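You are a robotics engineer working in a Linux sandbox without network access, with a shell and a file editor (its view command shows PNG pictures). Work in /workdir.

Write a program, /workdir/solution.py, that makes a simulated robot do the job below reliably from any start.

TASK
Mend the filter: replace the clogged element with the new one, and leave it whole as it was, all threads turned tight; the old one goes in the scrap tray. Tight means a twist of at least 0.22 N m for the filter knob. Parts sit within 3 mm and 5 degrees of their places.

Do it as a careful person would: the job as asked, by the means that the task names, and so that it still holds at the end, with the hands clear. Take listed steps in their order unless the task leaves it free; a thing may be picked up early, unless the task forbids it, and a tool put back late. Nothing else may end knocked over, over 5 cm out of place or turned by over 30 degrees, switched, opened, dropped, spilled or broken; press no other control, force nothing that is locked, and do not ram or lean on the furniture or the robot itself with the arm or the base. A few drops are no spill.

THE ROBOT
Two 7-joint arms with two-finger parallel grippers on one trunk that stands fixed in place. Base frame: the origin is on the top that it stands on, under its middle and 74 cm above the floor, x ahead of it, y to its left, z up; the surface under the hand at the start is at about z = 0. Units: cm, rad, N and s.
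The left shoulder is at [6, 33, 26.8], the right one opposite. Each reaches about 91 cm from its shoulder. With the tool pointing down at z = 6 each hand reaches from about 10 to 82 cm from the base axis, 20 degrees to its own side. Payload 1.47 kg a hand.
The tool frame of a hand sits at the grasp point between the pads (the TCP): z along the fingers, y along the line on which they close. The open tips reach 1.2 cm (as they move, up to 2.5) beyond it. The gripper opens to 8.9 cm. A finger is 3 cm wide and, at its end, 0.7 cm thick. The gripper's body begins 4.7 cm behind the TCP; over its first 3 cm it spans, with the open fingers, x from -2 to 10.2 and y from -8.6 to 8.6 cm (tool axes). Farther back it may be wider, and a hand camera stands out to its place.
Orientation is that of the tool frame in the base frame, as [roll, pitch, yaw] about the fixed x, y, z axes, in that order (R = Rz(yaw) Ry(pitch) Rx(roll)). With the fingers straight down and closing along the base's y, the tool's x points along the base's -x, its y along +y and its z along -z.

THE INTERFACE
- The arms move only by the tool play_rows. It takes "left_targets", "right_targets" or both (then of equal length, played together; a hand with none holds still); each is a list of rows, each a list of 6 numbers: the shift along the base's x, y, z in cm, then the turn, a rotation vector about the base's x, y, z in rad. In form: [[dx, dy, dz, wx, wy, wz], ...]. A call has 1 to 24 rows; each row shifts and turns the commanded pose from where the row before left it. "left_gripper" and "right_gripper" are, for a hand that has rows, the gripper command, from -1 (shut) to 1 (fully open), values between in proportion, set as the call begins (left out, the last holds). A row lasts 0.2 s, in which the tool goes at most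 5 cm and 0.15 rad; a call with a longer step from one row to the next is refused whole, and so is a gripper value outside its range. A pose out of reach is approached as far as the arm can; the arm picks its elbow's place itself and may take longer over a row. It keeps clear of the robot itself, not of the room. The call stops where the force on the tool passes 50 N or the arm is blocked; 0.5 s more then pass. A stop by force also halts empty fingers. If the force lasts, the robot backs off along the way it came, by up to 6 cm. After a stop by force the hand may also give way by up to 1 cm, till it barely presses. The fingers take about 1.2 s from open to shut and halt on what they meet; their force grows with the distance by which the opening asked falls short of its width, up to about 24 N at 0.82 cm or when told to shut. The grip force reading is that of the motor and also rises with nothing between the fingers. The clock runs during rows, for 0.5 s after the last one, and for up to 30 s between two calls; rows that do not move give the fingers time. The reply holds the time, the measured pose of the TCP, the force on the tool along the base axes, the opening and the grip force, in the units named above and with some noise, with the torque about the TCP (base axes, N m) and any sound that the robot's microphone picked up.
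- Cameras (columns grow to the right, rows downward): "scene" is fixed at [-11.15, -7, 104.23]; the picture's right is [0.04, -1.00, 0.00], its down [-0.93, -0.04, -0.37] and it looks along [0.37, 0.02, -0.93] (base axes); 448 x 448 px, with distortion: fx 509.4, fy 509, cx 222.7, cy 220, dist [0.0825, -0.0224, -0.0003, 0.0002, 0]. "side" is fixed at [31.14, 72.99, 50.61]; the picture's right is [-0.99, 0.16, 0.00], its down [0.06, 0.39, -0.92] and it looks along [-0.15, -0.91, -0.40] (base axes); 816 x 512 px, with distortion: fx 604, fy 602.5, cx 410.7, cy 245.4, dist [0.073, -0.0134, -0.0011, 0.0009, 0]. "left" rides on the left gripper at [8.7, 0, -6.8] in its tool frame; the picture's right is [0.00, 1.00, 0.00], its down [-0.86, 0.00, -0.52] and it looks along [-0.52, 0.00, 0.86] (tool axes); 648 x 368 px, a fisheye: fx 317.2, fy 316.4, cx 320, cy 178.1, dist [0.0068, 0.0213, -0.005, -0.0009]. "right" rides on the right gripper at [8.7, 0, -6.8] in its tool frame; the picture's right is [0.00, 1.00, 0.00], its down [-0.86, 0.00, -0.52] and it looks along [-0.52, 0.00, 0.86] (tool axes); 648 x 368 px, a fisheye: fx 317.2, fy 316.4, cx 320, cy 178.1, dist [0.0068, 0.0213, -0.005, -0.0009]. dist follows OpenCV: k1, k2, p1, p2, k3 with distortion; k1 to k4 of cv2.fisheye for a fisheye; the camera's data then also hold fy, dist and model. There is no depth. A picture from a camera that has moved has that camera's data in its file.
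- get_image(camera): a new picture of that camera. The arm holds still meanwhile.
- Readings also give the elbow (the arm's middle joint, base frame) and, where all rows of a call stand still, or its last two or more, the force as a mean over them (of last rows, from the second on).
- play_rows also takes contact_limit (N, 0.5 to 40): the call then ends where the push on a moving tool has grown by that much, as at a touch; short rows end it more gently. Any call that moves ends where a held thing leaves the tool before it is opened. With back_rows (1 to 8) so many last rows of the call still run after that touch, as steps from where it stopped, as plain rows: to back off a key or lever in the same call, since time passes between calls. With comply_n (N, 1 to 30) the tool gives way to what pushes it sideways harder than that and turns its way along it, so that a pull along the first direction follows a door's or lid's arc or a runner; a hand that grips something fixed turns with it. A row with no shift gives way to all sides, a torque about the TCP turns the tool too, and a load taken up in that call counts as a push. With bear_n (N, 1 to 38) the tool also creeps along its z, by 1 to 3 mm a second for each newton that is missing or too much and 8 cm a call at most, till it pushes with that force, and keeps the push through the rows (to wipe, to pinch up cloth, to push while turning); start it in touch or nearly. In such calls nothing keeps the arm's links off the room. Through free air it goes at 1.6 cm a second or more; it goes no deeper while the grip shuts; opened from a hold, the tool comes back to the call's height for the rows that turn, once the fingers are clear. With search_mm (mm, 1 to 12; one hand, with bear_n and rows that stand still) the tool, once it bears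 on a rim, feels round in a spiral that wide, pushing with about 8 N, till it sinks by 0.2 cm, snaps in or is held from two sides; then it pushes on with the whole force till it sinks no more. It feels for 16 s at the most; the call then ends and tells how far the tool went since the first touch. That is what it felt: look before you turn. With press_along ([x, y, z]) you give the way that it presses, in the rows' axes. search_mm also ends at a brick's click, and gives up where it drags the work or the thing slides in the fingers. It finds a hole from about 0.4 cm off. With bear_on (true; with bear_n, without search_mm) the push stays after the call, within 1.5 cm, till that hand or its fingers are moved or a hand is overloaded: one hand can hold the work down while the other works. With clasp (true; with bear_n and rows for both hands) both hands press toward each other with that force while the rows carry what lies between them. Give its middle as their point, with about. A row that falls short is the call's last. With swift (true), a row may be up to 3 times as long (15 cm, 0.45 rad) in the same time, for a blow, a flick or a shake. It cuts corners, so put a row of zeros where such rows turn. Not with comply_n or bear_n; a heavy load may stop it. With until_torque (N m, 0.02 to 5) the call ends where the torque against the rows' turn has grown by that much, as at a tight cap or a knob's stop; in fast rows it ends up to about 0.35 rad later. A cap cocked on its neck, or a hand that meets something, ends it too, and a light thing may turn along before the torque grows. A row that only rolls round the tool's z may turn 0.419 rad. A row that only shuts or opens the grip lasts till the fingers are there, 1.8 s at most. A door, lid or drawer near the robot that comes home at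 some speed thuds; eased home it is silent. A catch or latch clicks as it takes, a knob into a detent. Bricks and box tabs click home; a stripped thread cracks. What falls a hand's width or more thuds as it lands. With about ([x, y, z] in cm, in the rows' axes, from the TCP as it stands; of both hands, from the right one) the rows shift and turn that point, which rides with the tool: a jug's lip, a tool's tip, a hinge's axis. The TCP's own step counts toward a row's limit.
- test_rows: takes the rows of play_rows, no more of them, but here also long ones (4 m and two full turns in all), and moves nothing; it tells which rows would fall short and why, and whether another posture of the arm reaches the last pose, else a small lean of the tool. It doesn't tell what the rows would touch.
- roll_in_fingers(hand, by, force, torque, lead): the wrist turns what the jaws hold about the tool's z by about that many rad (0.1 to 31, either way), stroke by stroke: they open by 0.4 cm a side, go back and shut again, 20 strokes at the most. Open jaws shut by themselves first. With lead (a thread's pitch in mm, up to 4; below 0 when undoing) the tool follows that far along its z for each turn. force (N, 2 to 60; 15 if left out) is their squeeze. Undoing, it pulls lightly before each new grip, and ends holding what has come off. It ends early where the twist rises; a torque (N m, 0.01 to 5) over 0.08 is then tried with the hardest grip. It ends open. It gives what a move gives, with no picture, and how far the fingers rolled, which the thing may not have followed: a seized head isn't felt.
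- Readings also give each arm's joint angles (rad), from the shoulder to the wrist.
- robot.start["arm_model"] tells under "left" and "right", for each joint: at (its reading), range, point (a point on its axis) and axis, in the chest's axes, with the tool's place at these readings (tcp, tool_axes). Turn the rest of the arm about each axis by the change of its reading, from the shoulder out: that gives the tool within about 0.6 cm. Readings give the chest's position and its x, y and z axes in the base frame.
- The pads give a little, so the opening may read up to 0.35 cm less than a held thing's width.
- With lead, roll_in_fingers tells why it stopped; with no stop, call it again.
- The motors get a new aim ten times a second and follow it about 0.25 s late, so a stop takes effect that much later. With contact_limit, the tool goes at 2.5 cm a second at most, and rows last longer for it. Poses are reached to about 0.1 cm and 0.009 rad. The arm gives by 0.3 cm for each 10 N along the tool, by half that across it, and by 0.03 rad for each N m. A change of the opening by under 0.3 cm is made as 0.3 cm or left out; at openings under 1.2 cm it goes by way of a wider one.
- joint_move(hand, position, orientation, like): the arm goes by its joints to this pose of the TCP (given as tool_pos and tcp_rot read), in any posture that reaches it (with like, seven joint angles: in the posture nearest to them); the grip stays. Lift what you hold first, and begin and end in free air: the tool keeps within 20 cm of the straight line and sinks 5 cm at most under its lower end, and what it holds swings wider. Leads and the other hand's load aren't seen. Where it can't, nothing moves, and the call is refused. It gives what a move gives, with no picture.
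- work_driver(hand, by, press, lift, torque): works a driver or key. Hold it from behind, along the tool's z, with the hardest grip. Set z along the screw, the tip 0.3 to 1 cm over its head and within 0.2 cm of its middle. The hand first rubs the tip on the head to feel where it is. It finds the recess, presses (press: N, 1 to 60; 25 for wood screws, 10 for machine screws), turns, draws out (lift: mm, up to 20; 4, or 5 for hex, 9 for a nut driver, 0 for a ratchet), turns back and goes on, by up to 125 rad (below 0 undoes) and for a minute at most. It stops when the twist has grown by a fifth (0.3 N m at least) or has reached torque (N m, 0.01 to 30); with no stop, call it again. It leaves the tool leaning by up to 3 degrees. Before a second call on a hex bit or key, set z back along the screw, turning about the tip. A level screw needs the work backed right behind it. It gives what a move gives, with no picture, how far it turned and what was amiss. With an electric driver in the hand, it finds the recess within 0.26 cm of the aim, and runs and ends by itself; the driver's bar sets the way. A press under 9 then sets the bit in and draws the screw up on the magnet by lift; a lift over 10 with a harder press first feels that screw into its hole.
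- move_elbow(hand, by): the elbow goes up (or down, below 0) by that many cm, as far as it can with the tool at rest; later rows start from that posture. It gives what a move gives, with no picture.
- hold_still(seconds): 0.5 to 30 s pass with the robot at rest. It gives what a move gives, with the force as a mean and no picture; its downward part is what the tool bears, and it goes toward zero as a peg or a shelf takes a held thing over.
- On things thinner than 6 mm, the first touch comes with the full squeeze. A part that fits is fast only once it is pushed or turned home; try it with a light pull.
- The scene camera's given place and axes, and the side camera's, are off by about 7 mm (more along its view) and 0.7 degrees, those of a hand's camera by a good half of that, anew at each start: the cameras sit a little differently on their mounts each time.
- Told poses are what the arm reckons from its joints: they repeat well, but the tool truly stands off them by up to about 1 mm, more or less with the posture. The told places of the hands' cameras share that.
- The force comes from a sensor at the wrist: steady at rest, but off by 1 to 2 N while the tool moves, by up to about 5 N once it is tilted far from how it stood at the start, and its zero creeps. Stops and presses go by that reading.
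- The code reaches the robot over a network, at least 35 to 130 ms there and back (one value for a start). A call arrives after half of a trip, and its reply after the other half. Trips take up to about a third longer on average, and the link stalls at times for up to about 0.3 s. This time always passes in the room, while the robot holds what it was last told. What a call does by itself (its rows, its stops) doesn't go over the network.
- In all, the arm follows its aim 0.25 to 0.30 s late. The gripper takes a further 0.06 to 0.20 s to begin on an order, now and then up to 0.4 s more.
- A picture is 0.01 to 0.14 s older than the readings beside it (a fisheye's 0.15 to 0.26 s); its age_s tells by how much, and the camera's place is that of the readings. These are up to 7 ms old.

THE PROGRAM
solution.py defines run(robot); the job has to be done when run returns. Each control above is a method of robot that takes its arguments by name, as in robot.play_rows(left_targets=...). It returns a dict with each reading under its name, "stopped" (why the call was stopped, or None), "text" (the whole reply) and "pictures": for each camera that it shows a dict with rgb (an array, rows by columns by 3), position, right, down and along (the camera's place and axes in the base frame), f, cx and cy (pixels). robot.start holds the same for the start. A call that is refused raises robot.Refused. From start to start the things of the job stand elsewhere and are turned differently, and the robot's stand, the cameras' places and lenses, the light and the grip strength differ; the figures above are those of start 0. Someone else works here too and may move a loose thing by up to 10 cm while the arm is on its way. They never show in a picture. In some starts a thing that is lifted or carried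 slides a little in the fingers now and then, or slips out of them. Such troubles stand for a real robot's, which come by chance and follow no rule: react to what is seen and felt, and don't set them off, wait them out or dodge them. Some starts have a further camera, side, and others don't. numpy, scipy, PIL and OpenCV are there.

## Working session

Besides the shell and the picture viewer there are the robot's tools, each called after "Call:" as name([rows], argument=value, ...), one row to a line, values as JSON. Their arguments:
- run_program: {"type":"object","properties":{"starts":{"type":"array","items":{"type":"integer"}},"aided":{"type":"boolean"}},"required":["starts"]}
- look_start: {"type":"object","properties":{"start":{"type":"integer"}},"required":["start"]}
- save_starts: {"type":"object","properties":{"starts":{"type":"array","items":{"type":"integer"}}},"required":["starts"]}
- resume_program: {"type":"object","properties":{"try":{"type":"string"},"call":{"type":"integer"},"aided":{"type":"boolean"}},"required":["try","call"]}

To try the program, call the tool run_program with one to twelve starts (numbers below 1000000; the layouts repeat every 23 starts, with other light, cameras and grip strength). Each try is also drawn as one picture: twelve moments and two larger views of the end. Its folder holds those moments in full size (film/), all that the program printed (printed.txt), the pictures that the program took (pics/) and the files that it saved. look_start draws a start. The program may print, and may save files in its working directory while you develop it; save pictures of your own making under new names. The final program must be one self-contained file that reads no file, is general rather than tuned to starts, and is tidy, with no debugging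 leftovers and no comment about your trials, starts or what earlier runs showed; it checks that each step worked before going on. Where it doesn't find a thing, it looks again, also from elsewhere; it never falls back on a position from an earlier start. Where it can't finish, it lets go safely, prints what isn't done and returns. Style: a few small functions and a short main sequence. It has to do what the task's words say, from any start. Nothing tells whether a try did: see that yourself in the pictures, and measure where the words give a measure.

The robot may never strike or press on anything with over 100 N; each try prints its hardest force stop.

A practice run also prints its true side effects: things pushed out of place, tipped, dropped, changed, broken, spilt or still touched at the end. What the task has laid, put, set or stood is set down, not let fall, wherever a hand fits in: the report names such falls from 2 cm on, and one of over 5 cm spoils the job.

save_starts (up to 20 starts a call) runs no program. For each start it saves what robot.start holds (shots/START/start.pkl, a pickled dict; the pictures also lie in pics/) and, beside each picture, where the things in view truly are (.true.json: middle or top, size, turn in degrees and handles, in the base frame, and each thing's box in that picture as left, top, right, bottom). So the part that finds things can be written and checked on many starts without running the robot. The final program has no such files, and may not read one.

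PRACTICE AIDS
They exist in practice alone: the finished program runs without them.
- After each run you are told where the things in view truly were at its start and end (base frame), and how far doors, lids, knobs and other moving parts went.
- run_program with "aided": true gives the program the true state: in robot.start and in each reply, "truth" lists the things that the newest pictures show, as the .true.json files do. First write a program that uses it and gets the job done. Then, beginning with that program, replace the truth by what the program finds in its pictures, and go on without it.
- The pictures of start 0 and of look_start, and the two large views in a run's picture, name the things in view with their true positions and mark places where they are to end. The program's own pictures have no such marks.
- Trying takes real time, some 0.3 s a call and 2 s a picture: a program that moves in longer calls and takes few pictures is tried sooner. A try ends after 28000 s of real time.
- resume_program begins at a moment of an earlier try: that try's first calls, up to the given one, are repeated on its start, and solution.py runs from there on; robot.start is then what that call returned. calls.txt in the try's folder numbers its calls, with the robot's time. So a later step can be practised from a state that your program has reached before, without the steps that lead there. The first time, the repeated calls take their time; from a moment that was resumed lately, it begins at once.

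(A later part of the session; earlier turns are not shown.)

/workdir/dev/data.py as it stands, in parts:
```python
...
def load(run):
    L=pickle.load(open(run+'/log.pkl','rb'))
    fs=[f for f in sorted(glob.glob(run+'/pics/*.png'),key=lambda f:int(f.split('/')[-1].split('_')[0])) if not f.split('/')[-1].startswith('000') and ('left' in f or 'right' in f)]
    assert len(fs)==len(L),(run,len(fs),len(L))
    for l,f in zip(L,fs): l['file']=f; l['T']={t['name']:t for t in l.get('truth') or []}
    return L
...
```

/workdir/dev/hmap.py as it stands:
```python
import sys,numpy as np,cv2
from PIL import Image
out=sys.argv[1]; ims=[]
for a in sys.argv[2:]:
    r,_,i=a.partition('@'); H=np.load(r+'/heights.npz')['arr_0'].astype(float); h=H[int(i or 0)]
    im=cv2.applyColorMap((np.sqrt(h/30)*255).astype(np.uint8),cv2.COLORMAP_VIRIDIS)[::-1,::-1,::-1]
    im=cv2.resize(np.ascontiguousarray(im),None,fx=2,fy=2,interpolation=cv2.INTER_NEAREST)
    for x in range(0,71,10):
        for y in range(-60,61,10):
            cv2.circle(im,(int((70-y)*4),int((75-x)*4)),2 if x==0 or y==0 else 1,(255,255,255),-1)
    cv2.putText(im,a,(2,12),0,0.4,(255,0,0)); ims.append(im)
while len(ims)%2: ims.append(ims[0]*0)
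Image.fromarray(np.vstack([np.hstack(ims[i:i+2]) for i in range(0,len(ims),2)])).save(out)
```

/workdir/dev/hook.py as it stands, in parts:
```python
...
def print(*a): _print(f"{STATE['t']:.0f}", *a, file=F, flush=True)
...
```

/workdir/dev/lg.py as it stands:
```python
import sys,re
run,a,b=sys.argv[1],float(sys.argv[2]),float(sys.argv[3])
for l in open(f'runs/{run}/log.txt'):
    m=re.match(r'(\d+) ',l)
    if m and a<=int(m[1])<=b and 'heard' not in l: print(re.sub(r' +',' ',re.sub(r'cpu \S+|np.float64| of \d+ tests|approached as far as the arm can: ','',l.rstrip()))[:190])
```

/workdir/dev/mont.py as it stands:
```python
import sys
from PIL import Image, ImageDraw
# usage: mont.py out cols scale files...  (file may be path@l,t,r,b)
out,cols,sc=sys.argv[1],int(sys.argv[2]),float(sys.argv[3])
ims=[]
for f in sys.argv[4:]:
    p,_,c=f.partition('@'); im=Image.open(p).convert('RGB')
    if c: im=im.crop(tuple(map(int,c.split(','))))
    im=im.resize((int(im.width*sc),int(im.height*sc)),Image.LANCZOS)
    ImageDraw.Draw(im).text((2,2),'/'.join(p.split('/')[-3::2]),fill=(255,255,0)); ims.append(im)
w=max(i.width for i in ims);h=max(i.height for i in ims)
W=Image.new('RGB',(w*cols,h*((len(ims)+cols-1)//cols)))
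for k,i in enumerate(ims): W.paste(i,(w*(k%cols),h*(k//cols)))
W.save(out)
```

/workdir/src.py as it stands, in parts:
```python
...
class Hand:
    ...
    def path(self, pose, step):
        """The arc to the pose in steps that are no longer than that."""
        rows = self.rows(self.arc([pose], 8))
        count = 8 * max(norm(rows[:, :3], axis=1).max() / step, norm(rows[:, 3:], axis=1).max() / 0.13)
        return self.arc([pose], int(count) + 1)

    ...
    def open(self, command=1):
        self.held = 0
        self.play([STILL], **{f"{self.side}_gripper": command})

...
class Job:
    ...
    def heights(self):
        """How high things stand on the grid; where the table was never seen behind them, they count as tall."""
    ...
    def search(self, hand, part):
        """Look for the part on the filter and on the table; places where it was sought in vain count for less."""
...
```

```bash
cd /workdir && cat > dev/rights.py <<'EOF'
import sys,re,glob,collections,numpy as np
D=collections.defaultdict(collections.Counter)
for r in sorted(sum([glob.glob('runs/%s_*'%a) for a in sys.argv[1:]],[])):
    pend=None; tilt=None
    for l in open(r+'/log.txt'):
        m=re.search(r'search (.*?) \[(.*?)\] mid \[(.*?)\] truth (\[.*?\]) yaw \S+ tilt (\d+)',l)
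        if m:
            if pend and pend[-1]=='down': D[tuple(pend[:-1])][int(m[5])]+=1
            pend=None; tilt=int(m[5]); p=np.array(m[2].split(),float); far=np.linalg.norm(np.array(m[3].split(),float)[:2]-eval(m[4])[:2])>3
        m=re.search(r'take (.*?) lean (\S+) held (\S+) at \[(.*?)\]',l)
        if m and tilt is not None and not far and tilt>40:
            h=np.array(m[4].split(),float); turn=abs((h[3]-p[3]+np.pi)%(2*np.pi)-np.pi)
            pend=[m[1],tilt,round(turn*2.5)/2.5 if tilt!=180 else 0,round(h[4],1)+0,round(float(m[2]),1),'up']
        if ' The ' in l: pend=None
        if pend and 'touch True' in l: pend[-1]='down'
for k,v in sorted(D.items()): print(k[0],*[float(x) for x in k[1:]],dict(v))
EOF
python dev/rights.py 025; grep -h -B3 "fell short" runs/025_start2[3689]/log.txt runs/025_start33/log.txt | grep -v "carry z\|^--\|search\|confirm" | cut -c1-175 | sed 's/left hand out of reach, approached as far as the arm can: //' | head -70
```

```text
hood 90.0 0.0 0.0 -1.1 {0: 3}
hood 90.0 0.0 0.5 -1.1 {10: 1, 0: 4}
hood 90.0 3.2 -0.5 0.5 {0: 4}
hood 91.0 0.0 0.5 -1.1 {0: 1}
hood 148.0 0.0 0.0 -1.1 {90: 2}
hood 148.0 0.0 0.5 -1.1 {90: 1}
hood 148.0 3.2 0.0 0.5 {148: 1, 180: 2}
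hood 180.0 0.0 0.5 -1.1 {90: 4, 91: 1}
knob 90.0 3.2 -0.5 0.5 {102: 1}
knob 102.0 0.0 -0.5 -1.1 {102: 3}
knob 102.0 0.0 0.0 -1.1 {102: 20}
knob 102.0 0.0 0.5 -1.1 {0: 9, 102: 1}
knob 102.0 0.4 0.0 -1.1 {102: 4}
knob 102.0 0.4 0.5 -1.1 {0: 2, 102: 1}
knob 102.0 0.8 0.0 -1.1 {102: 2}
knob 102.0 0.8 0.5 -1.1 {102: 1}
knob 102.0 2.0 0.0 0.5 {102: 1}
knob 102.0 2.4 0.0 0.5 {102: 1}
knob 102.0 2.8 -0.5 0.5 {102: 8}
knob 102.0 2.8 0.0 0.5 {102: 3}
knob 102.0 3.2 -0.5 0.5 {102: 23}
knob 102.0 3.2 0.0 0.5 {102: 19}
knob 102.0 3.2 0.5 0.5 {102: 4}
knob 180.0 0.0 0.5 -1.1 {90: 2}
new element 90.0 0.0 -0.5 -1.1 {90: 2}
new element 90.0 0.0 0.0 -1.1 {180: 3, 0: 1}
new element 90.0 0.0 0.5 -1.1 {0: 2}
new element 90.0 0.0 0.5 -1.0 {0: 1}
new element 90.0 0.4 0.5 -1.1 {0: 1}
new element 90.0 1.6 0.0 -0.0 {90: 1}
new element 90.0 3.2 -0.5 0.5 {0: 1, 180: 1, 15: 1}
new element 90.0 3.2 0.0 0.5 {90: 3}
new element 98.0 3.2 -0.5 0.5 {180: 1}
new element 100.0 3.2 0.0 0.5 {90: 1}
old element 90.0 0.0 0.0 -1.1 {0: 1}
plate 172.0 2.8 0.0 -1.4 {180: 1}
plate 180.0 0.0 0.0 -1.4 {180: 2}
plate 180.0 0.0 0.5 -1.4 {0: 4, 180: 2}
2486 touch True z 3.17 to 1.50 
2490    >> ["row 5 (row 5: the arm would meet the robot's body; s"]
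2490 The knob: the arm fell short.
2492    >> ["row 1 (row 1: the arm would meet the robot's body; s"]
2492 The knob: the arm fell short.
2493    >> ["row 1 (row 1: the arm would meet the robot's body; s"]
2493 The knob: the arm fell short.
2495    >> ["row 1 (row 1: the arm would meet the robot's body; s"]
2495 The knob: the arm fell short.
2496    >> ["row 1 (row 1: the arm would meet the robot's body; s"]
2496 The knob: the arm fell short.
2498    >> ["row 1 (row 1: the arm would meet the robot's body; s"]
2498 The knob: the arm fell short.
2500    >> ["row 1 (row 1: the arm would meet the robot's body; s"]
2500 The knob: the arm fell short.
2501    >> ["row 1 (row 1: the arm would meet the robot's body; s"]
2501 The knob: the arm fell short.
2503    >> ["row 1 (row 1: the arm would meet the robot's body; s"]
2503 The knob: the arm fell short.
2503 LOST knob truth [28.1, 19.1, 0.9] yaw -162.0 tilt 102
2505    >> ["row 1 (row 1: the arm would meet the robot's body; s"]
2505 Stopped: the arm fell short. Not done: close filter.
2438 choose [28.   22.    3.8   4.71 -1.05] twist -1.11 of 424 tests 1 
2450    >> ["row 2 (row 2: the arm would meet the robot's body; s"]
2450 The knob: the arm fell short.
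2713 choose [28.   22.    3.8   4.71 -0.93] twist -1.11 of 424 tests 1 
2721    >> ["row 7 (row 7: the arm would meet the robot's body; s"]
2721 The knob: the arm fell short.
3044 choose [28.   22.    3.8   4.71 -1.05] twist -1.11 of 424 tests 1 
3051    >> ["row 7 (row 7: the arm would meet the robot's body; s"]
3051 The knob: the arm fell short.
563 take hood lean -0.18 held 3.47 at [36.63 32.27 10.82  0.14 -0.  ] 
563 choose [36.   32.   10.25  0.   -0.18] twist 0.03 of 4304 tests 1 
575    >> ["row 3 (row 3: the arm would meet the robot's body; s"]
593 The hood: the arm fell short.
1055 choose [32.54 31.87  3.98  1.96  0.5 ] twist 2.01 of 12 tests 8 
1068    >> ["row 6 (row 6: the arm would meet the robot's body; s"]
1068 The new element: the arm fell short.
1628 choose [32.   38.    2.9   4.71 -1.35] twist -1.76 of 426 tests 1 
1638    >> ["row 18 (row 18: the arm would meet the robot's body;"]
1638 The plate: the arm fell short.
1455 choose [  9.79 -10.06   3.68   5.7    0.5 ] twist 0.90 of 12 tests 8 
1464    >> ['row 9 (row 9: the arm would meet the other arm; shor']
1464 The new element: the arm fell short.
1488 choose [ 8.81 -9.01  4.07  2.54 -0.5 ] twist -2.24 of 12 tests 7 
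1500    >> ['row 18 (row 18: the arm would meet the other arm; sh']
1500 The new element: the arm fell short.
3032 The knob: it is held fast.
3033 The knob: it slipped out of the fingers.
3036    >> ["row 1 (row 1: the arm can't take that pose from this"]
3038 The knob: the arm fell short.
3061 choose [24.04  9.15  2.9   1.35  0.5 ] twist 2.27 of 48 tests 9 
3079    >> ["row 5 (row 5: the arm would meet the robot's body; s"]
3079 The knob: the arm fell short.
3134 The knob: it is held fast.
3136 The knob: it slipped out of the fingers.
3138    >> ["row 1 (row 1: the arm can't take that pose from this"]
3140 The knob: the arm fell short.
```

```bash
cd /workdir && python dev/lg.py 025_start27 620 1000 | grep -v "confirm" | cut -c1-150 | head -50; echo; python dev/lg.py 025_start23 1640 1900 | cut -c1-150 | head -50
```

```text
622 take plate True held 2.11 at [30.95 21.71 3.13 -2.75 0. ]
622 choose [28. 22. 2.9 3.93 0. ] twist -1.89 1
626 DROP plate at [29.43 21.85 7.82 -2.55 0. ]
628 The plate: dropped on purpose.
654 search plate [29.63 19.8 1.62 3.39 2.53 0. ] mid [29.55 19.78 1.42] truth [29.9, 20.0, 2.1] yaw -143.0 tilt 37 
654 choose [29.55 19.78 2.9 6.93 -0.5 ] twist 1.16 8
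676 >> ['stops so far: 1, the hardest at 50 N', 'stopped in row 1 (left hand): the force on the tool passed its limit at 50 N (the readings are from a
676 take plate lean 0.50 held 2.39 at [29.85 19.39 3.64 0.65 -0.49]
676 choose [32. 62. 2.9 0.79 0.5 ] twist -0.05 4
682 carry z [14 15 18 21 21 21 21 21 21 21 21 21 21 21 21 21 21 21 21 21 21 21 21 21 18 15 12 10]
695 touch True z 2.93 to 1.50
724 search plate [30.9 20.01 0. 0. 0. 0. ] mid [30.9 20.01 0.8 ] truth [31.0, 20.2, 1.0] yaw -137.0 tilt 5 
724 choose [30.9 20.01 2.9 3.53 0. ] twist -2.27 8
751 take plate True held 2.05 at [31.16 20.24 3.17 -2.74 0. ]
751 choose [28. 22. 2.9 3.93 0. ] twist -1.89 1
756 carry z [12 9 8 8]
759 The plate: something is in the way.
767 choose [28. 22. 2.9 1.18 0. ] twist 1.64 2
783 touch True z 5.89 to 1.50
787 choose [28. 22. 2.9 3.93 0. ] twist -1.89 2
794 The plate: it is no longer where it was.
818 search plate [28.84 24.39 0. 0. 0. 0. ] mid [28.84 24.39 0.8 ] truth [28.9, 24.5, 0.8] yaw 81.0 tilt 0 
818 choose [28.84 24.39 2.9 1.18 0. ] twist 1.54 7
838 take plate True held 2.11 at [28.9 24.42 2.91 1.18 -0. ]
838 choose [28. 22. 2.9 3.93 0. ] twist -1.89 1
842 carry z [11 11 11 9 12 15 18 21 21 21 21 21 21 21 21 18 15 12 11 11 11 11 11 11 11 11 11 11 8]
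851 The plate: something is in the way.
858 choose [28. 22. 2.9 1.18 0. ] twist 1.64 2
874 touch True z 5.74 to 1.50
879 choose [28. 22. 2.9 3.93 0. ] twist -1.89 2
898 take plate True held 2.2 at [28.18 23.36 3.17 -2.36 0.01]
898 choose [28. 22. 2.9 3.93 0. ] twist -1.89 1
904 The plate: something is in the way.
912 choose [28. 22. 2.9 1.18 0. ] twist 1.64 2
928 touch True z 5.93 to 1.50
932 choose [28. 22. 2.9 3.93 0. ] twist -1.89 2
939 The plate: it is no longer where it was.
964 search plate [29.43 23.83 0. 0. 0. 0. ] mid [29.43 23.83 0.8 ] truth [29.4, 24.0, 0.8] yaw -79.0 tilt 0 
964 choose [29.43 23.83 2.9 0.79 0. ] twist 1.16 7
985 take plate True held 2.17 at [29.41 23.91 2.89 0.79 -0. ]
985 choose [28. 22. 2.9 3.93 0. ] twist -1.89 1
989 carry z [12 15 18 21 21 21 21 21 21 21 21 21 18 15 12 11 11 11 11 11 11 11 11 11 11 8]
998 The plate: something is in the way.

1647 search hood [32.05 37.43 0. 0. 0. 0. ] mid [32.05 37.43 4.53] truth [32.0, 37.3, 4.5] yaw -56.0 tilt 0 
1647 choose [32.05 37.43 10.25 0. 0. ] twist -0.17 9
1658 confirm hood [32.06 37.32 0. 0. 0. 0. ] shift [ 0.02 -0.11 0. ] truth [32.0, 37.3, 4.5] yaw -56.0 tilt 0
1663 confirm hood [32.04 37.27 0. 0. 0. 0. ] shift [-0.03 -0.05 0. ] truth [32.0, 37.3, 4.5] yaw -56.0 tilt 0
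1666 take hood True held 3.52 at [32.05 37.23 10.29 0.01 0. ]
1666 choose [22.3 0.01 13.65 5.11 0. ] twist -0.07 1
1671 carry z [20 23 26 26 23 20 17 17 20 23 26 26 26 26 26 26 23 20 20 23 26 26 26 26 26]
1694 touch True z 14.44 to 12.45
1709 >> ['the left tool went since the first touch: [0.08, 0.12, -0.04]', 'stopped in row 2 (left hand): it sank and bears again, or is held from two 
1715 touch True z 14.19 to 12.30
1720 feel 11.0 excess 0.89
1720 The hood: it does not sit.
1722 choose [22.3 0.01 13.65 6.28 0. ] twist 1.11 2
1731 take hood True held 3.56 at [22.34 -0.09 14.22 -0.01 -0. ]
1732 touch True z 14.24 to 12.45
1744 >> ['the left tool went since the first touch: [-0.05, 0.14, 0.01]', 'stopped in row 2 (left hand): it sank and bears again, or is held from two 
1750 touch True z 14.14 to 12.30
1754 feel 11.0 excess 0.84
1754 The hood: it does not sit.
1756 choose [22.3 0.01 13.65 11.39 0. ] twist -0.07 1
1766 take hood True held 3.45 at [22.39 -0.1 14.18 -1.17 0. ]
1767 touch True z 14.21 to 12.45
1774 >> ['the left tool went since the first touch: [0.17, -0.03, -0.74]', 'stopped in row 2 (left hand): it sank and bears again, or is held from two
1781 touch True z 13.33 to 12.30
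1785 feel 11.0 excess 0.03
1785 fit hood True
1785 BROUGHT hood
1785 choose [30. 22. 3.8 12.17 0. ] twist 0.04 1
1788 The knob: it is no longer where it was.
1809 search knob [28.48 29.36 1.13 4.52 1.73 0. ] mid [28.08 27.82 1.02] truth [28.1, 27.9, 0.9] yaw 169.0 tilt 102 
1809 choose [28.02 27.03 2.9 4.52 0.5 ] twist -1.50 7
1820 confirm knob [28.44 29.14 1.13 4.52 1.73 0. ] shift [-0.04 -0.22 -0. ] truth [28.1, 27.9, 0.9] yaw 169.0 tilt 102
1830 confirm knob [28.41 29.36 1.13 4.52 1.73 0. ] shift [-0.03 0.23 0. ] truth [28.1, 27.9, 0.9] yaw 169.0 tilt 102
1833 take knob lean -1.05 held 4.39 at [27.95 27.06 2.86 -1.76 0.5 ]
1833 choose [30. 26. 3.8 4.71 -1.05] twist -1.29 1
1834 carry z [5 5 6 6 6 6 6 6 6]
1852 touch True z 2.52 to 1.50
1879 search knob [30.12 24.57 0. 1.55 0. 0. ] mid [30.12 24.57 1.5 ] truth [30.0, 24.5, 1.5] yaw 180.0 tilt 0 
1879 choose [30.12 24.57 3.8 6.27 0. ] twist 0.32 9
1887 confirm knob [30.09 24.4 0. 1.56 0. 0. ] shift [-0.02 -0.18 0.01] truth [30.0, 24.5, 1.5] yaw 180.0 tilt 0
1895 confirm knob [30.02 24.45 0. 1.57 0. 0. ] shift [-0.07 0.06 0.01] truth [30.0, 24.5, 1.5] yaw 180.0 tilt 0
1898 take knob True held 1.29 at [30.07 24.5 3.87 -0.01 0. ]
1898 DROP knob at [30.07 24.5 3.87 -0.01 0. ]
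1899 The knob: dropped on purpose.
```

```bash
cd /workdir && grep -h "feel\|touch\|went since" runs/025_start*/log.txt | awk '/feel 11.0/{print prev2; print prev; print} {prev2=prev; prev=$0}' | cut -c1-110 | head -60; python dev/lg.py 025_start30 1524 1720 | grep -v confirm | cut -c1-150; python dev/lg.py 025_start24 428 640 | grep -v confirm | cut -c1-150
```

```text
1709    >> ['the left tool went since the first touch: [0.08, 0.12, -0.04]', 'stopped in row 2 (left hand): it
1715 touch True z 14.19 to 12.30 
1720 feel 11.0 excess 0.89 
1744    >> ['the left tool went since the first touch: [-0.05, 0.14, 0.01]', 'stopped in row 2 (left hand): it
1750 touch True z 14.14 to 12.30 
1754 feel 11.0 excess 0.84 
1774    >> ['the left tool went since the first touch: [0.17, -0.03, -0.74]', 'stopped in row 2 (left hand): i
1781 touch True z 13.33 to 12.30 
1785 feel 11.0 excess 0.03 
1865    >> ['the left tool went since the first touch: [0.03, -0.17, -0.07]']
1871 touch True z 14.14 to 12.30 
1876 feel 11.0 excess 0.84 
1905    >> ['the left tool went since the first touch: [-0.16, 0.1, 0.03]']
1911 touch True z 14.11 to 12.30 
1916 feel 11.0 excess 0.81 
1935    >> ['the left tool went since the first touch: [0.06, -0.13, -0.76]', 'stopped in row 2 (left hand): i
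1942 touch True z 13.33 to 12.30 
1946 feel 11.0 excess 0.03 
2132 touch True z 13.67 to 12.45 
2139 touch True z 13.32 to 12.30 
2144 feel 11.0 excess 0.02 
2794 touch True z 13.64 to 12.45 
2801 touch True z 13.33 to 12.30 
2806 feel 11.0 excess 0.03 
2900    >> ['the left tool went since the first touch: [-0.04, -0.12, -0.78]', 'stopped in row 2 (left hand): 
2907 touch True z 13.35 to 12.30 
2912 feel 11.0 excess 0.05 
2382    >> ['the left tool went since the first touch: [-0.11, -0.09, -5.29]', 'stopped in row 2 (left hand): 
2388 touch True z 14.08 to 12.30 
2393 feel 11.0 excess 0.78 
2406 touch True z 13.70 to 12.45 
2414 touch True z 13.31 to 12.30 
2419 feel 11.0 excess 0.01 
1716    >> ['the left tool went since the first touch: [-0.22, 0.28, -2.0]', 'stopped in row 2 (left hand): it
1722 touch True z 14.19 to 12.30 
1727 feel 11.0 excess 0.89 
1755    >> ['the left tool went since the first touch: [0.01, 0.07, -0.66]', 'stopped in row 2 (left hand): it
1762 touch True z 13.32 to 12.30 
1767 feel 11.0 excess 0.02 
1524 DROP plate at [39.06 31.15 21. -0.2 0. ]
1526 The plate: dropped on purpose.
1547 search plate [39.55 32.03 0. 0. 0. 0. ] mid [39.55 32.03 0.8 ] truth [39.5, 32.0, 0.8] yaw -27.0 tilt 0 
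1547 choose [39.55 32.03 2.9 0.79 0. ] twist 0.81 8
1561 The plate: something is in the way.
1583 search plate [39.6 32.04 0. 0. 0. 0. ] mid [39.6 32.04 0.8 ] truth [39.5, 32.0, 0.8] yaw -27.0 tilt 0 
1583 choose [39.6 32.04 2.9 5.5 0. ] twist -0.76 7
1599 The plate: something is in the way.
1621 search plate [22.42 0.08 8.9 0. 0. 0. ] mid [22.42 0.08 9.7 ] truth [39.5, 32.0, 0.8] yaw -27.0 tilt 0 
1621 choose [22.37 0.02 11.8 5.11 0. ] twist -0.07 7
1639 The plate: the fingers missed it.
1663 search plate [39.5 32.13 0. 0. 0. 0. ] mid [39.5 32.13 0.8 ] truth [39.5, 32.0, 0.8] yaw -27.0 tilt 0 
1663 choose [39.5 32.13 2.9 1.96 0. ] twist 1.99 7
1676 The plate: something is in the way.
1699 search plate [39.48 32.06 0. 0. 0. 0. ] mid [39.48 32.06 0.8 ] truth [39.5, 32.0, 0.8] yaw -27.0 tilt 0 
1699 choose [39.48 32.06 2.9 0.79 0. ] twist 0.81 7
1712 The plate: something is in the way.
428 DROP hood at [36.32 13.41 25.56 -0.2 0. ]
430 The hood: dropped on purpose.
451 search hood [15.73 67.25 3.99 3.92 1.58 0. ] mid [13.22 64.78 3.95] truth [12.7, 63.6, 4.2] yaw -46.0 tilt 90 
451 choose [ 8.57 60.2 5.17 7.06 0.5 ] twist -0.70 11
470 The hood: something is in the way.
497 search hood [15.68 67.62 3.89 3.83 1.65 0. ] mid [12.94 65.4 3.61] truth [12.4, 63.9, 4.1] yaw -46.0 tilt 90 
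497 choose [ 7.91 61.29 4.39 6.97 0.5 ] twist -0.82 11
516 The hood: something is in the way.
545 search hood [11.12 62.7 4.13 0.94 1.67 0. ] mid [13.19 65.62 3.79] truth [12.4, 63.9, 4.1] yaw -46.0 tilt 90 
545 choose [17.03 70.77 4.47 0.94 0.5 ] twist -0.35 7
567 The hood: it is no longer where it was.
592 search hood [15.73 67.51 4.05 3.91 1.59 0. ] mid [13.21 65.05 4. ] truth [12.4, 63.9, 4.1] yaw -46.0 tilt 90 
592 choose [ 8.53 60.5 5.2 7.06 0.5 ] twist -0.71 11
612 The hood: something is in the way.
638 search hood [33.22 4.78 3.4 0. 0. 0. ] mid [33.22 4.78 7.93] truth [12.4, 63.9, 4.1] yaw -46.0 tilt 90 
638 choose [32.32 5.12 13.65 5.5 0. ] twist 0.03 7
```

```bash
cd /workdir && python - <<'EOF'
import numpy as np
H=np.load('runs/025_start30/heights.npz')['arr_0']; print(H.shape)
import sys; sys.path[:0]=['.']
import src as S
h=H[len(H)//2].astype(float)
for y in range(20,48,3):
    print(y,h[int((40+10)/.5):int((52+10)/.5):2,int((y+70)/.5)].astype(int))
EOF
python dev/hmap.py v/a.png runs/025_start30@3 runs/025_start30@200 runs/025_start27@3 runs/025_start27@100; grep -h "touch True.*to 12.45" runs/02[02]_*/log.txt runs/018*/log.txt runs/019*/log.txt | awk '{print $5}' | sort | uniq -c | tr '\n' ' ';  grep -h "touch True.*to 13.05" runs/02[01]_*/log.txt | awk '{print $5}' | sort | uniq -c | tr '\n' ' '; python dev/lg.py 025_start27 1560 1700 | cut -c1-150
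```

```text
(245, 170, 280)
20 [0 0 0 0 0 0 0 0 0 0 0 0]
23 [0 0 0 0 0 0 0 0 0 0 0 0]
26 [0 0 0 0 0 0 0 0 0 0 0 0]
29 [0 0 0 0 0 0 0 6 6 3 3 0]
32 [0 0 0 0 0 0 9 9 6 3 3 0]
35 [0 0 0 0 0 0 0 6 6 6 3 3]
38 [0 0 0 0 0 0 0 3 3 3 3 3]
41 [0 0 0 0 0 0 0 0 0 0 0 0]
44 [0 0 0 0 0 0 6 6 3 0 0 0]
47 [ 0  0  0  0  0  0 30 30  3  6 30 30]
      1 13.63       1 13.73       1 14.21       1 14.23       1 15.89       2 13.63       2 13.67       1 13.68       3 13.70       1 13.71       1 14.04       1 14.27       1 14.35       1 15.89 1582 find_tray [ 31. -22.5] [30.8, -23.0, 1.8]
1600 calibrate old element [27.31 10.02 -0.1 ] error [0.29 0.34 0.39] [0.01 0.03 0. ] truth [27.3, 9.9, 6.2] yaw -93.0 tilt 0
1600 choose [27.32 10. 8.8 1.17 0. ] twist 0.06 8
1613 take old element True held 5.52 at [27.34 10.06 8.78 1.16 0. ]
1613 choose [ 31. -22.5 5.4 0.39 0. ] twist -0.00 1
1623 DROP old element at [ 32.05 -19.89 12.51 0.48 0. ]
1624 The old element: dropped on purpose.
1647 search old element [ 31.72 -20.56 0. 0. 0. 0. ] mid [ 31.72 -20.56 2.75] truth [31.7, -20.6, 3.2] yaw -136.0 tilt 0 
1647 BROUGHT old element
1674 search new element [10.22 21.94 0. 0. 0. 0. ] mid [10.22 21.94 2.75] truth [10.2, 22.1, 2.8] yaw 82.0 tilt 0
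1674 choose [10.22 21.94 5.4 5.11 0.5 ] twist 0.03 28
1682 confirm new element [10.29 22.03 0. 0. 0. 0. ] shift [0.06 0.09 0. ] truth [10.2, 22.1, 2.8] yaw 82.0 tilt 0
1690 confirm new element [10.32 22.04 0. 0. 0. 0. ] shift [0.03 0.01 0. ] truth [10.2, 22.1, 2.8] yaw 82.0 tilt 0
1693 take new element lean 0.50 held 5.61 at [10.36 22.03 5.41 -1.17 0.5 ]
1693 choose [16. 60. 5.4 1.18 0.5 ] twist -0.04 1
1695 carry z [ 7 7 9 12 15 18 18 18 18 15 12 12 12 12 13 13 16 16 16 16 13 16 16 16 16 16 16 16 16 16 16 16 16 16 13 10]
```

View /workdir/v/a.png

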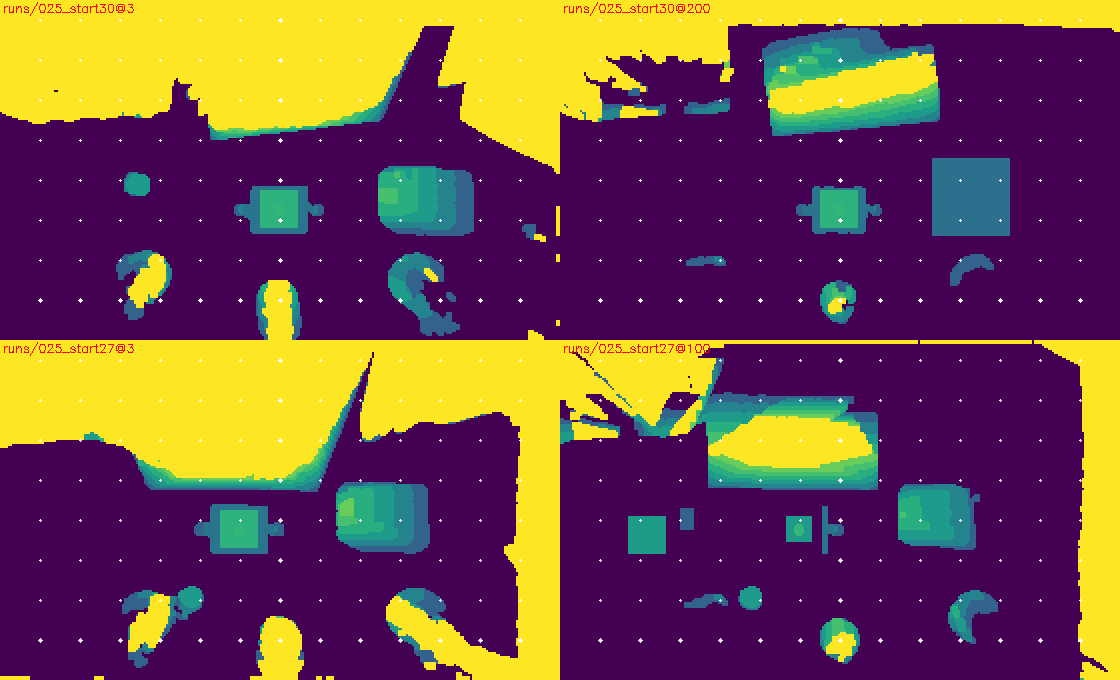

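```bash
cd /workdir && python - <<'EOF'
import pickle,glob,numpy as np
for r in sorted(glob.glob('runs/02[0-5]_*/log.pkl')):
    L=pickle.load(open(r,'rb')); last={}
    for l in L:
        for t in l['truth'] or []:
            if t['name'] in('scrap tray','leaflet','tool box'):
                c=np.array(t['centre'][:2])
                if t['name'] in last and np.linalg.norm(c-last[t['name']][0])>0.25: print(r[5:-8],t['name'],last[t['name']],c,l['t'],l['tag'],l['side'])
                last[t['name']]=(c,l['t'])
EOF
python dev/lg.py 025_start27 2290 2560 | grep -v confirm | cut -c1-170
```

```text
020_start6 leaflet (array([53.7,  2.3]), 548.2) [53.9  2. ] 620.1 search hood left
021_start13 scrap tray (array([ 25.8, -28. ]), 832.5) [ 26.2 -28.5] 850.7 search old element right
021_start17 leaflet (array([58. ,  1.6]), 317.8) [54.  -1.2] 329.4 search knob left
021_start17 leaflet (array([54. , -1.2]), 363.3) [50.8 -4.4] 379.8 search hood left
021_start17 scrap tray (array([ 35.8, -23. ]), 363.3) [ 34.3 -23.4] 379.8 search hood left
021_start17 leaflet (array([50.8, -4.4]), 385.2) [50.5 -5. ] 425.6 search hood left
021_start17 leaflet (array([50.8, -5. ]), 1076.6) [51.1 -7.3] 1086.2 confirm plate left
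021_start17 leaflet (array([51.1, -7.3]), 1086.2) [51.1 -7.6] 1097.7 search plate left
021_start17 leaflet (array([51.1, -7.6]), 1162.2) [51.6 -7.6] 1177.2 search hood left
021_start18 leaflet (array([52.4,  9.4]), 1584.0) [53.4  9.5] 1592.8 confirm knob left
021_start20 leaflet (array([52.8, -5.5]), 2199.6) [54.6 -6.3] 2234.1 confirm knob left
021_start8 leaflet (array([52.4, -2.7]), 48.2) [52.7 -2.8] 244.4 search hood left
022_start25 tool box (array([55.3, 42. ]), 256.6) [58.2 38.2] 316.6 search knob left
022_start28 scrap tray (array([ 30.8, -28. ]), 569.9) [ 30.7 -28.3] 590.3 search hood left
022_start28 tool box (array([60.6, 52.1]), 948.9) [63.1 52.3] 991.6 search plate left
022_start28 leaflet (array([57.3, -2.3]), 1594.5) [57.9 -2.4] 1603.1 confirm plate left
022_start29 leaflet (array([54. ,  2.3]), 413.3) [54.6  2. ] 442.0 search hood left
022_start31 tool box (array([55.3, 47. ]), 629.9) [55.2 46.2] 719.4 search plate left
022_start31 leaflet (array([52.5, -2.7]), 1265.4) [53.1 -2.7] 1299.8 search plate left
022_start31 tool box (array([55.2, 46.2]), 1242.4) [57.1 45.7] 1309.4 search plate left
022_start31 tool box (array([57.1, 45.7]), 1856.8) [57.9 45.6] 1885.4 search knob left
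022_start33 tool box (array([60.3, 47. ]), 542.2) [61.4 47.7] 586.9 search hood left
025_start23 leaflet (array([50.8, -4.7]), 1444.3) [51.2 -4.8] 1465.2 search hood left
025_start24 leaflet (array([55.3,  3.7]), 393.6) [56.2  3.5] 434.0 search hood left
025_start27 leaflet (array([47.1, 11.5]), 1975.2) [47.4 11.4] 1983.3 confirm plate left
025_start27 leaflet (array([47.4, 11.4]), 1983.3) [47.9 11.4] 2027.7 search plate left
025_start27 leaflet (array([47.9, 11.4]), 2285.3) [48.5 11.4] 2301.1 search hood left
025_start27 leaflet (array([48.5, 11.4]), 2351.0) [49.2 11.1] 2369.8 confirm hood left
025_start27 leaflet (array([49.2, 11.1]), 2460.6) [50.2 -3.6] 2480.3 confirm hood left
025_start27 scrap tray (array([ 30.8, -23. ]), 2464.4) [ 28.3 -26. ] 2480.3 confirm hood left
025_start27 leaflet (array([50.2, -3.6]), 2480.3) [48.5 -1.9] 2486.8 search hood left
025_start28 leaflet (array([57.1, -2.2]), 1677.6) [61.1 -2.6] 1695.7 search plate left
025_start29 leaflet (array([53.7,  2.3]), 262.0) [56.4  3.2] 269.7 confirm knob left
025_start29 leaflet (array([56.4,  3.2]), 269.7) [56.7  3.2] 287.2 search knob left
025_start29 leaflet (array([56.9,  3.2]), 1405.8) [58.6  3.2] 1415.3 confirm plate left
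025_start30 leaflet (array([51.3, -3. ]), 2544.6) [51.7 -3. ] 2560.5 search hood left
025_start32 leaflet (array([58.9, -2.2]), 1532.7) [59.3 -2.3] 1549.5 search hood left
025_start33 leaflet (array([57.6, -4. ]), 1957.5) [59.6 -3.8] 1967.0 confirm plate left
025_start34 leaflet (array([53.2,  5.8]), 658.2) [53.5  5.7] 674.8 search plate left
2294 DROP hood at [32.13 18.54 25.52 -0.44 0. ]
2296 The hood: dropped on purpose.
2318 search hood [5. 2.79 9.05 0. 3.14 0. ] mid [5. 2.79 4.53] truth [-130.3, 109.1, -69.8] yaw -13.0 tilt 90 
2318 choose [5. 2.79 9.35 0.39 0.5 ] twist 2.00 8
2332 The hood: it is no longer where it was.
2355 search hood [41.74 -6.18 3.96 1.51 1.53 0. ] mid [41.95 -1.75 4.09] truth [-130.3, 109.1, -69.8] yaw -13.0 tilt 90 
2355 choose [42.35 3.85 5.65 1.51 -0.5 ] twist 2.19 7
2370 The hood: it is no longer where it was.
2394 search hood [ 4.29 -1.32 9.05 0. 3.14 0. ] mid [ 4.29 -1.32 4.53] truth [-130.3, 109.1, -69.8] yaw -13.0 tilt 90 
2394 choose [ 4.29 -1.32 9.35 5.89 0.5 ] twist 1.23 9
2408 The hood: it is no longer where it was.
2432 search hood [0.55 3.94 3.17 4.57 1.51 0. ] mid [ 0.05 -0.35 3.37] truth [-130.3, 109.1, -69.8] yaw -13.0 tilt 90 
2432 The hood: it is out of reach.
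2464 search hood [41.85 -0.37 7.89 4.87 2.31 0. ] mid [42.27 -2.93 5.51] truth [-130.3, 109.1, -69.8] yaw -13.0 tilt 90 
2464 choose [41.97 -1.1 8.52 4.87 0.5 ] twist -0.65 16
2480 The hood: it is no longer where it was.
2504 search hood [ 5.26 68.36 4.01 1.78 1.47 0. ] mid [ 4.55 72.49 4.37] truth [-130.3, 109.1, -69.8] yaw -13.0 tilt 90 
2504 choose [ 3.22 78.14 6.35 1.78 0.5 ] twist 0.14 7
2518 The hood: it is no longer where it was.
2547 search hood [32.96 -6.59 9.29 6.44 2.52 0. ] mid [34.98 -6.27 6.29] truth [-130.3, 109.1, -69.8] yaw -13.0 tilt 90 
2547 LOST hood truth [-130.3, 109.1, -69.8] yaw -13.0 tilt 90
2557 choose [30. 38. 3.8 6.68 0. ] twist 0.19 7
2560 The knob: it is no longer where it was.
```

```bash
cd /workdir && ls shots/4/pics shots/6/pics; python - <<'EOF'
import json,glob
for s in range(23):
    f=sorted(glob.glob(f'shots/{s}/pics/*scene*.true.json'))[0]; T=json.load(open(f)); T=T if isinstance(T,list) else T.get('things',T)
    d={t['name']:t for t in T}; k=d.get('filter knob') or d.get('filter hood'); l=d.get('leaflet')
    print(s,k and k['centre'][:2],l and {a:l[a] for a in l if a in('centre','size','yaw')}, d.get('new element',{}).get('centre'))
EOF
python dev/mont.py v/a.png 2 1 runs/025_start27/film/*.png 2>/dev/null; ls runs/025_start27/film
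```

```text
shots/4/pics:
000_left.json
000_left.png
000_left.true.json
000_right.json
000_right.png
000_right.true.json
000_scene.json
000_scene.png
000_scene.true.json
000_side.json
000_side.png
000_side.true.json

shots/6/pics:
000_left.json
000_left.png
000_left.true.json
000_right.json
000_right.png
000_right.true.json
000_scene.json
000_scene.png
000_scene.true.json
000_side.json
000_side.png
000_side.true.json
0 [22.3, 0.0] {'centre': [50.8, -4.7, 13.3], 'size': [42.0, 19.3, 26.5], 'yaw': -87.0} [18.7, 21.7, 2.8]
1 [32.3, 5.0] {'centre': [55.3, 3.7, 13.3], 'size': [42.0, 19.3, 26.5], 'yaw': -94.0} [31.2, 32.9, 2.8]
2 [22.3, -5.0] {'centre': [53.9, -7.1, 13.3], 'size': [42.0, 19.3, 26.5], 'yaw': -96.0} [35.8, -0.8, 2.8]
3 [22.3, 5.0] {'centre': [50.8, 8.1, 13.3], 'size': [42.0, 19.3, 26.5], 'yaw': -94.0} [24.4, 31.2, 2.8]
4 [27.3, 10.0] {'centre': [46.8, 11.5, 13.3], 'size': [42.0, 19.3, 26.5], 'yaw': -91.0} [10.3, 22.1, 2.8]
5 [27.3, 5.0] {'centre': [57.1, -2.2, 13.3], 'size': [42.0, 19.3, 26.5], 'yaw': -87.0} [35.3, 24.1, 2.8]
6 [27.3, 10.0] {'centre': [53.7, 2.3, 13.3], 'size': [42.0, 19.3, 26.5], 'yaw': -77.0} [30.2, 38.0, 2.8]
7 [22.3, 0.0] {'centre': [51.3, -3.0, 13.3], 'size': [42.0, 19.3, 26.5], 'yaw': -83.0} [28.4, 35.0, 2.8]
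8 [22.3, 0.0] {'centre': [52.4, -2.7, 13.3], 'size': [42.0, 19.3, 26.5], 'yaw': -96.0} [30.9, 16.2, 2.8]
9 [32.3, 0.0] {'centre': [58.9, -2.1, 13.3], 'size': [42.0, 19.3, 26.5], 'yaw': -93.0} [41.7, 30.3, 2.8]
10 [27.3, 0.0] {'centre': [57.5, -4.0, 13.3], 'size': [42.0, 19.3, 26.5], 'yaw': -84.0} [14.9, 10.6, 2.8]
11 [27.3, 5.0] {'centre': [53.1, 5.8, 13.3], 'size': [42.0, 19.3, 26.5], 'yaw': -99.0} [28.6, 23.4, 2.8]
12 [27.3, 5.0] {'centre': [57.7, -3.1, 13.3], 'size': [42.0, 19.3, 26.5], 'yaw': -102.0} [28.8, 34.6, 2.8]
13 [22.3, 5.0] {'centre': [46.2, 5.2, 13.3], 'size': [42.0, 19.3, 26.5], 'yaw': -108.0} [15.3, 18.6, 2.8]
14 [27.3, 5.0] {'centre': [56.8, 5.3, 13.3], 'size': [42.0, 19.3, 26.5], 'yaw': -102.0} [26.8, 40.0, 2.8]
15 [27.3, 5.0] {'centre': [59.5, 2.2, 13.3], 'size': [42.0, 19.3, 26.5], 'yaw': -91.0} [43.4, 23.4, 2.8]
16 [27.3, 0.0] {'centre': [56.6, -6.9, 13.3], 'size': [42.0, 19.3, 26.5], 'yaw': -89.0} [35.8, 32.1, 2.8]
17 [32.3, 10.0] {'centre': [58.0, 1.6, 13.3], 'size': [42.0, 19.3, 26.5], 'yaw': -84.0} [34.9, 30.9, 2.8]
18 [27.3, 10.0] {'centre': [52.4, 9.4, 13.3], 'size': [42.0, 19.3, 26.5], 'yaw': -85.0} [20.8, 24.5, 2.8]
19 [32.3, -5.0] {'centre': [57.1, -2.9, 13.3], 'size': [42.0, 19.3, 26.5], 'yaw': -104.0} [29.0, 15.4, 2.8]
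20 [27.3, 0.0] {'centre': [52.8, -5.5, 13.3], 'size': [42.0, 19.3, 26.5], 'yaw': -97.0} [27.5, 28.2, 2.8]
21 [27.3, 5.0] {'centre': [58.6, 2.6, 13.3], 'size': [42.0, 19.3, 26.5], 'yaw': -92.0} [33.9, 21.7, 2.8]
22 [32.3, -5.0] {'centre': [56.3, -13.4, 13.3], 'size': [42.0, 19.3, 26.5], 'yaw': -87.0} [41.5, 19.5, 2.8]
00_0s.png
01_73s.png
02_127s.png
03_247s.png
04_495s.png
05_773s.png
06_953s.png
07_1309s.png
08_1794s.png
09_2332s.png
10_2588s.png
11_2995s.png
```

```bash
cd /workdir && python dev/mont.py v/a.png 2 1 shots/4/pics/000_side.png shots/13/pics/000_side.png shots/4/pics/000_scene.png shots/13/pics/000_scene.png || ls shots/13/pics
```

```text
(no output)
```

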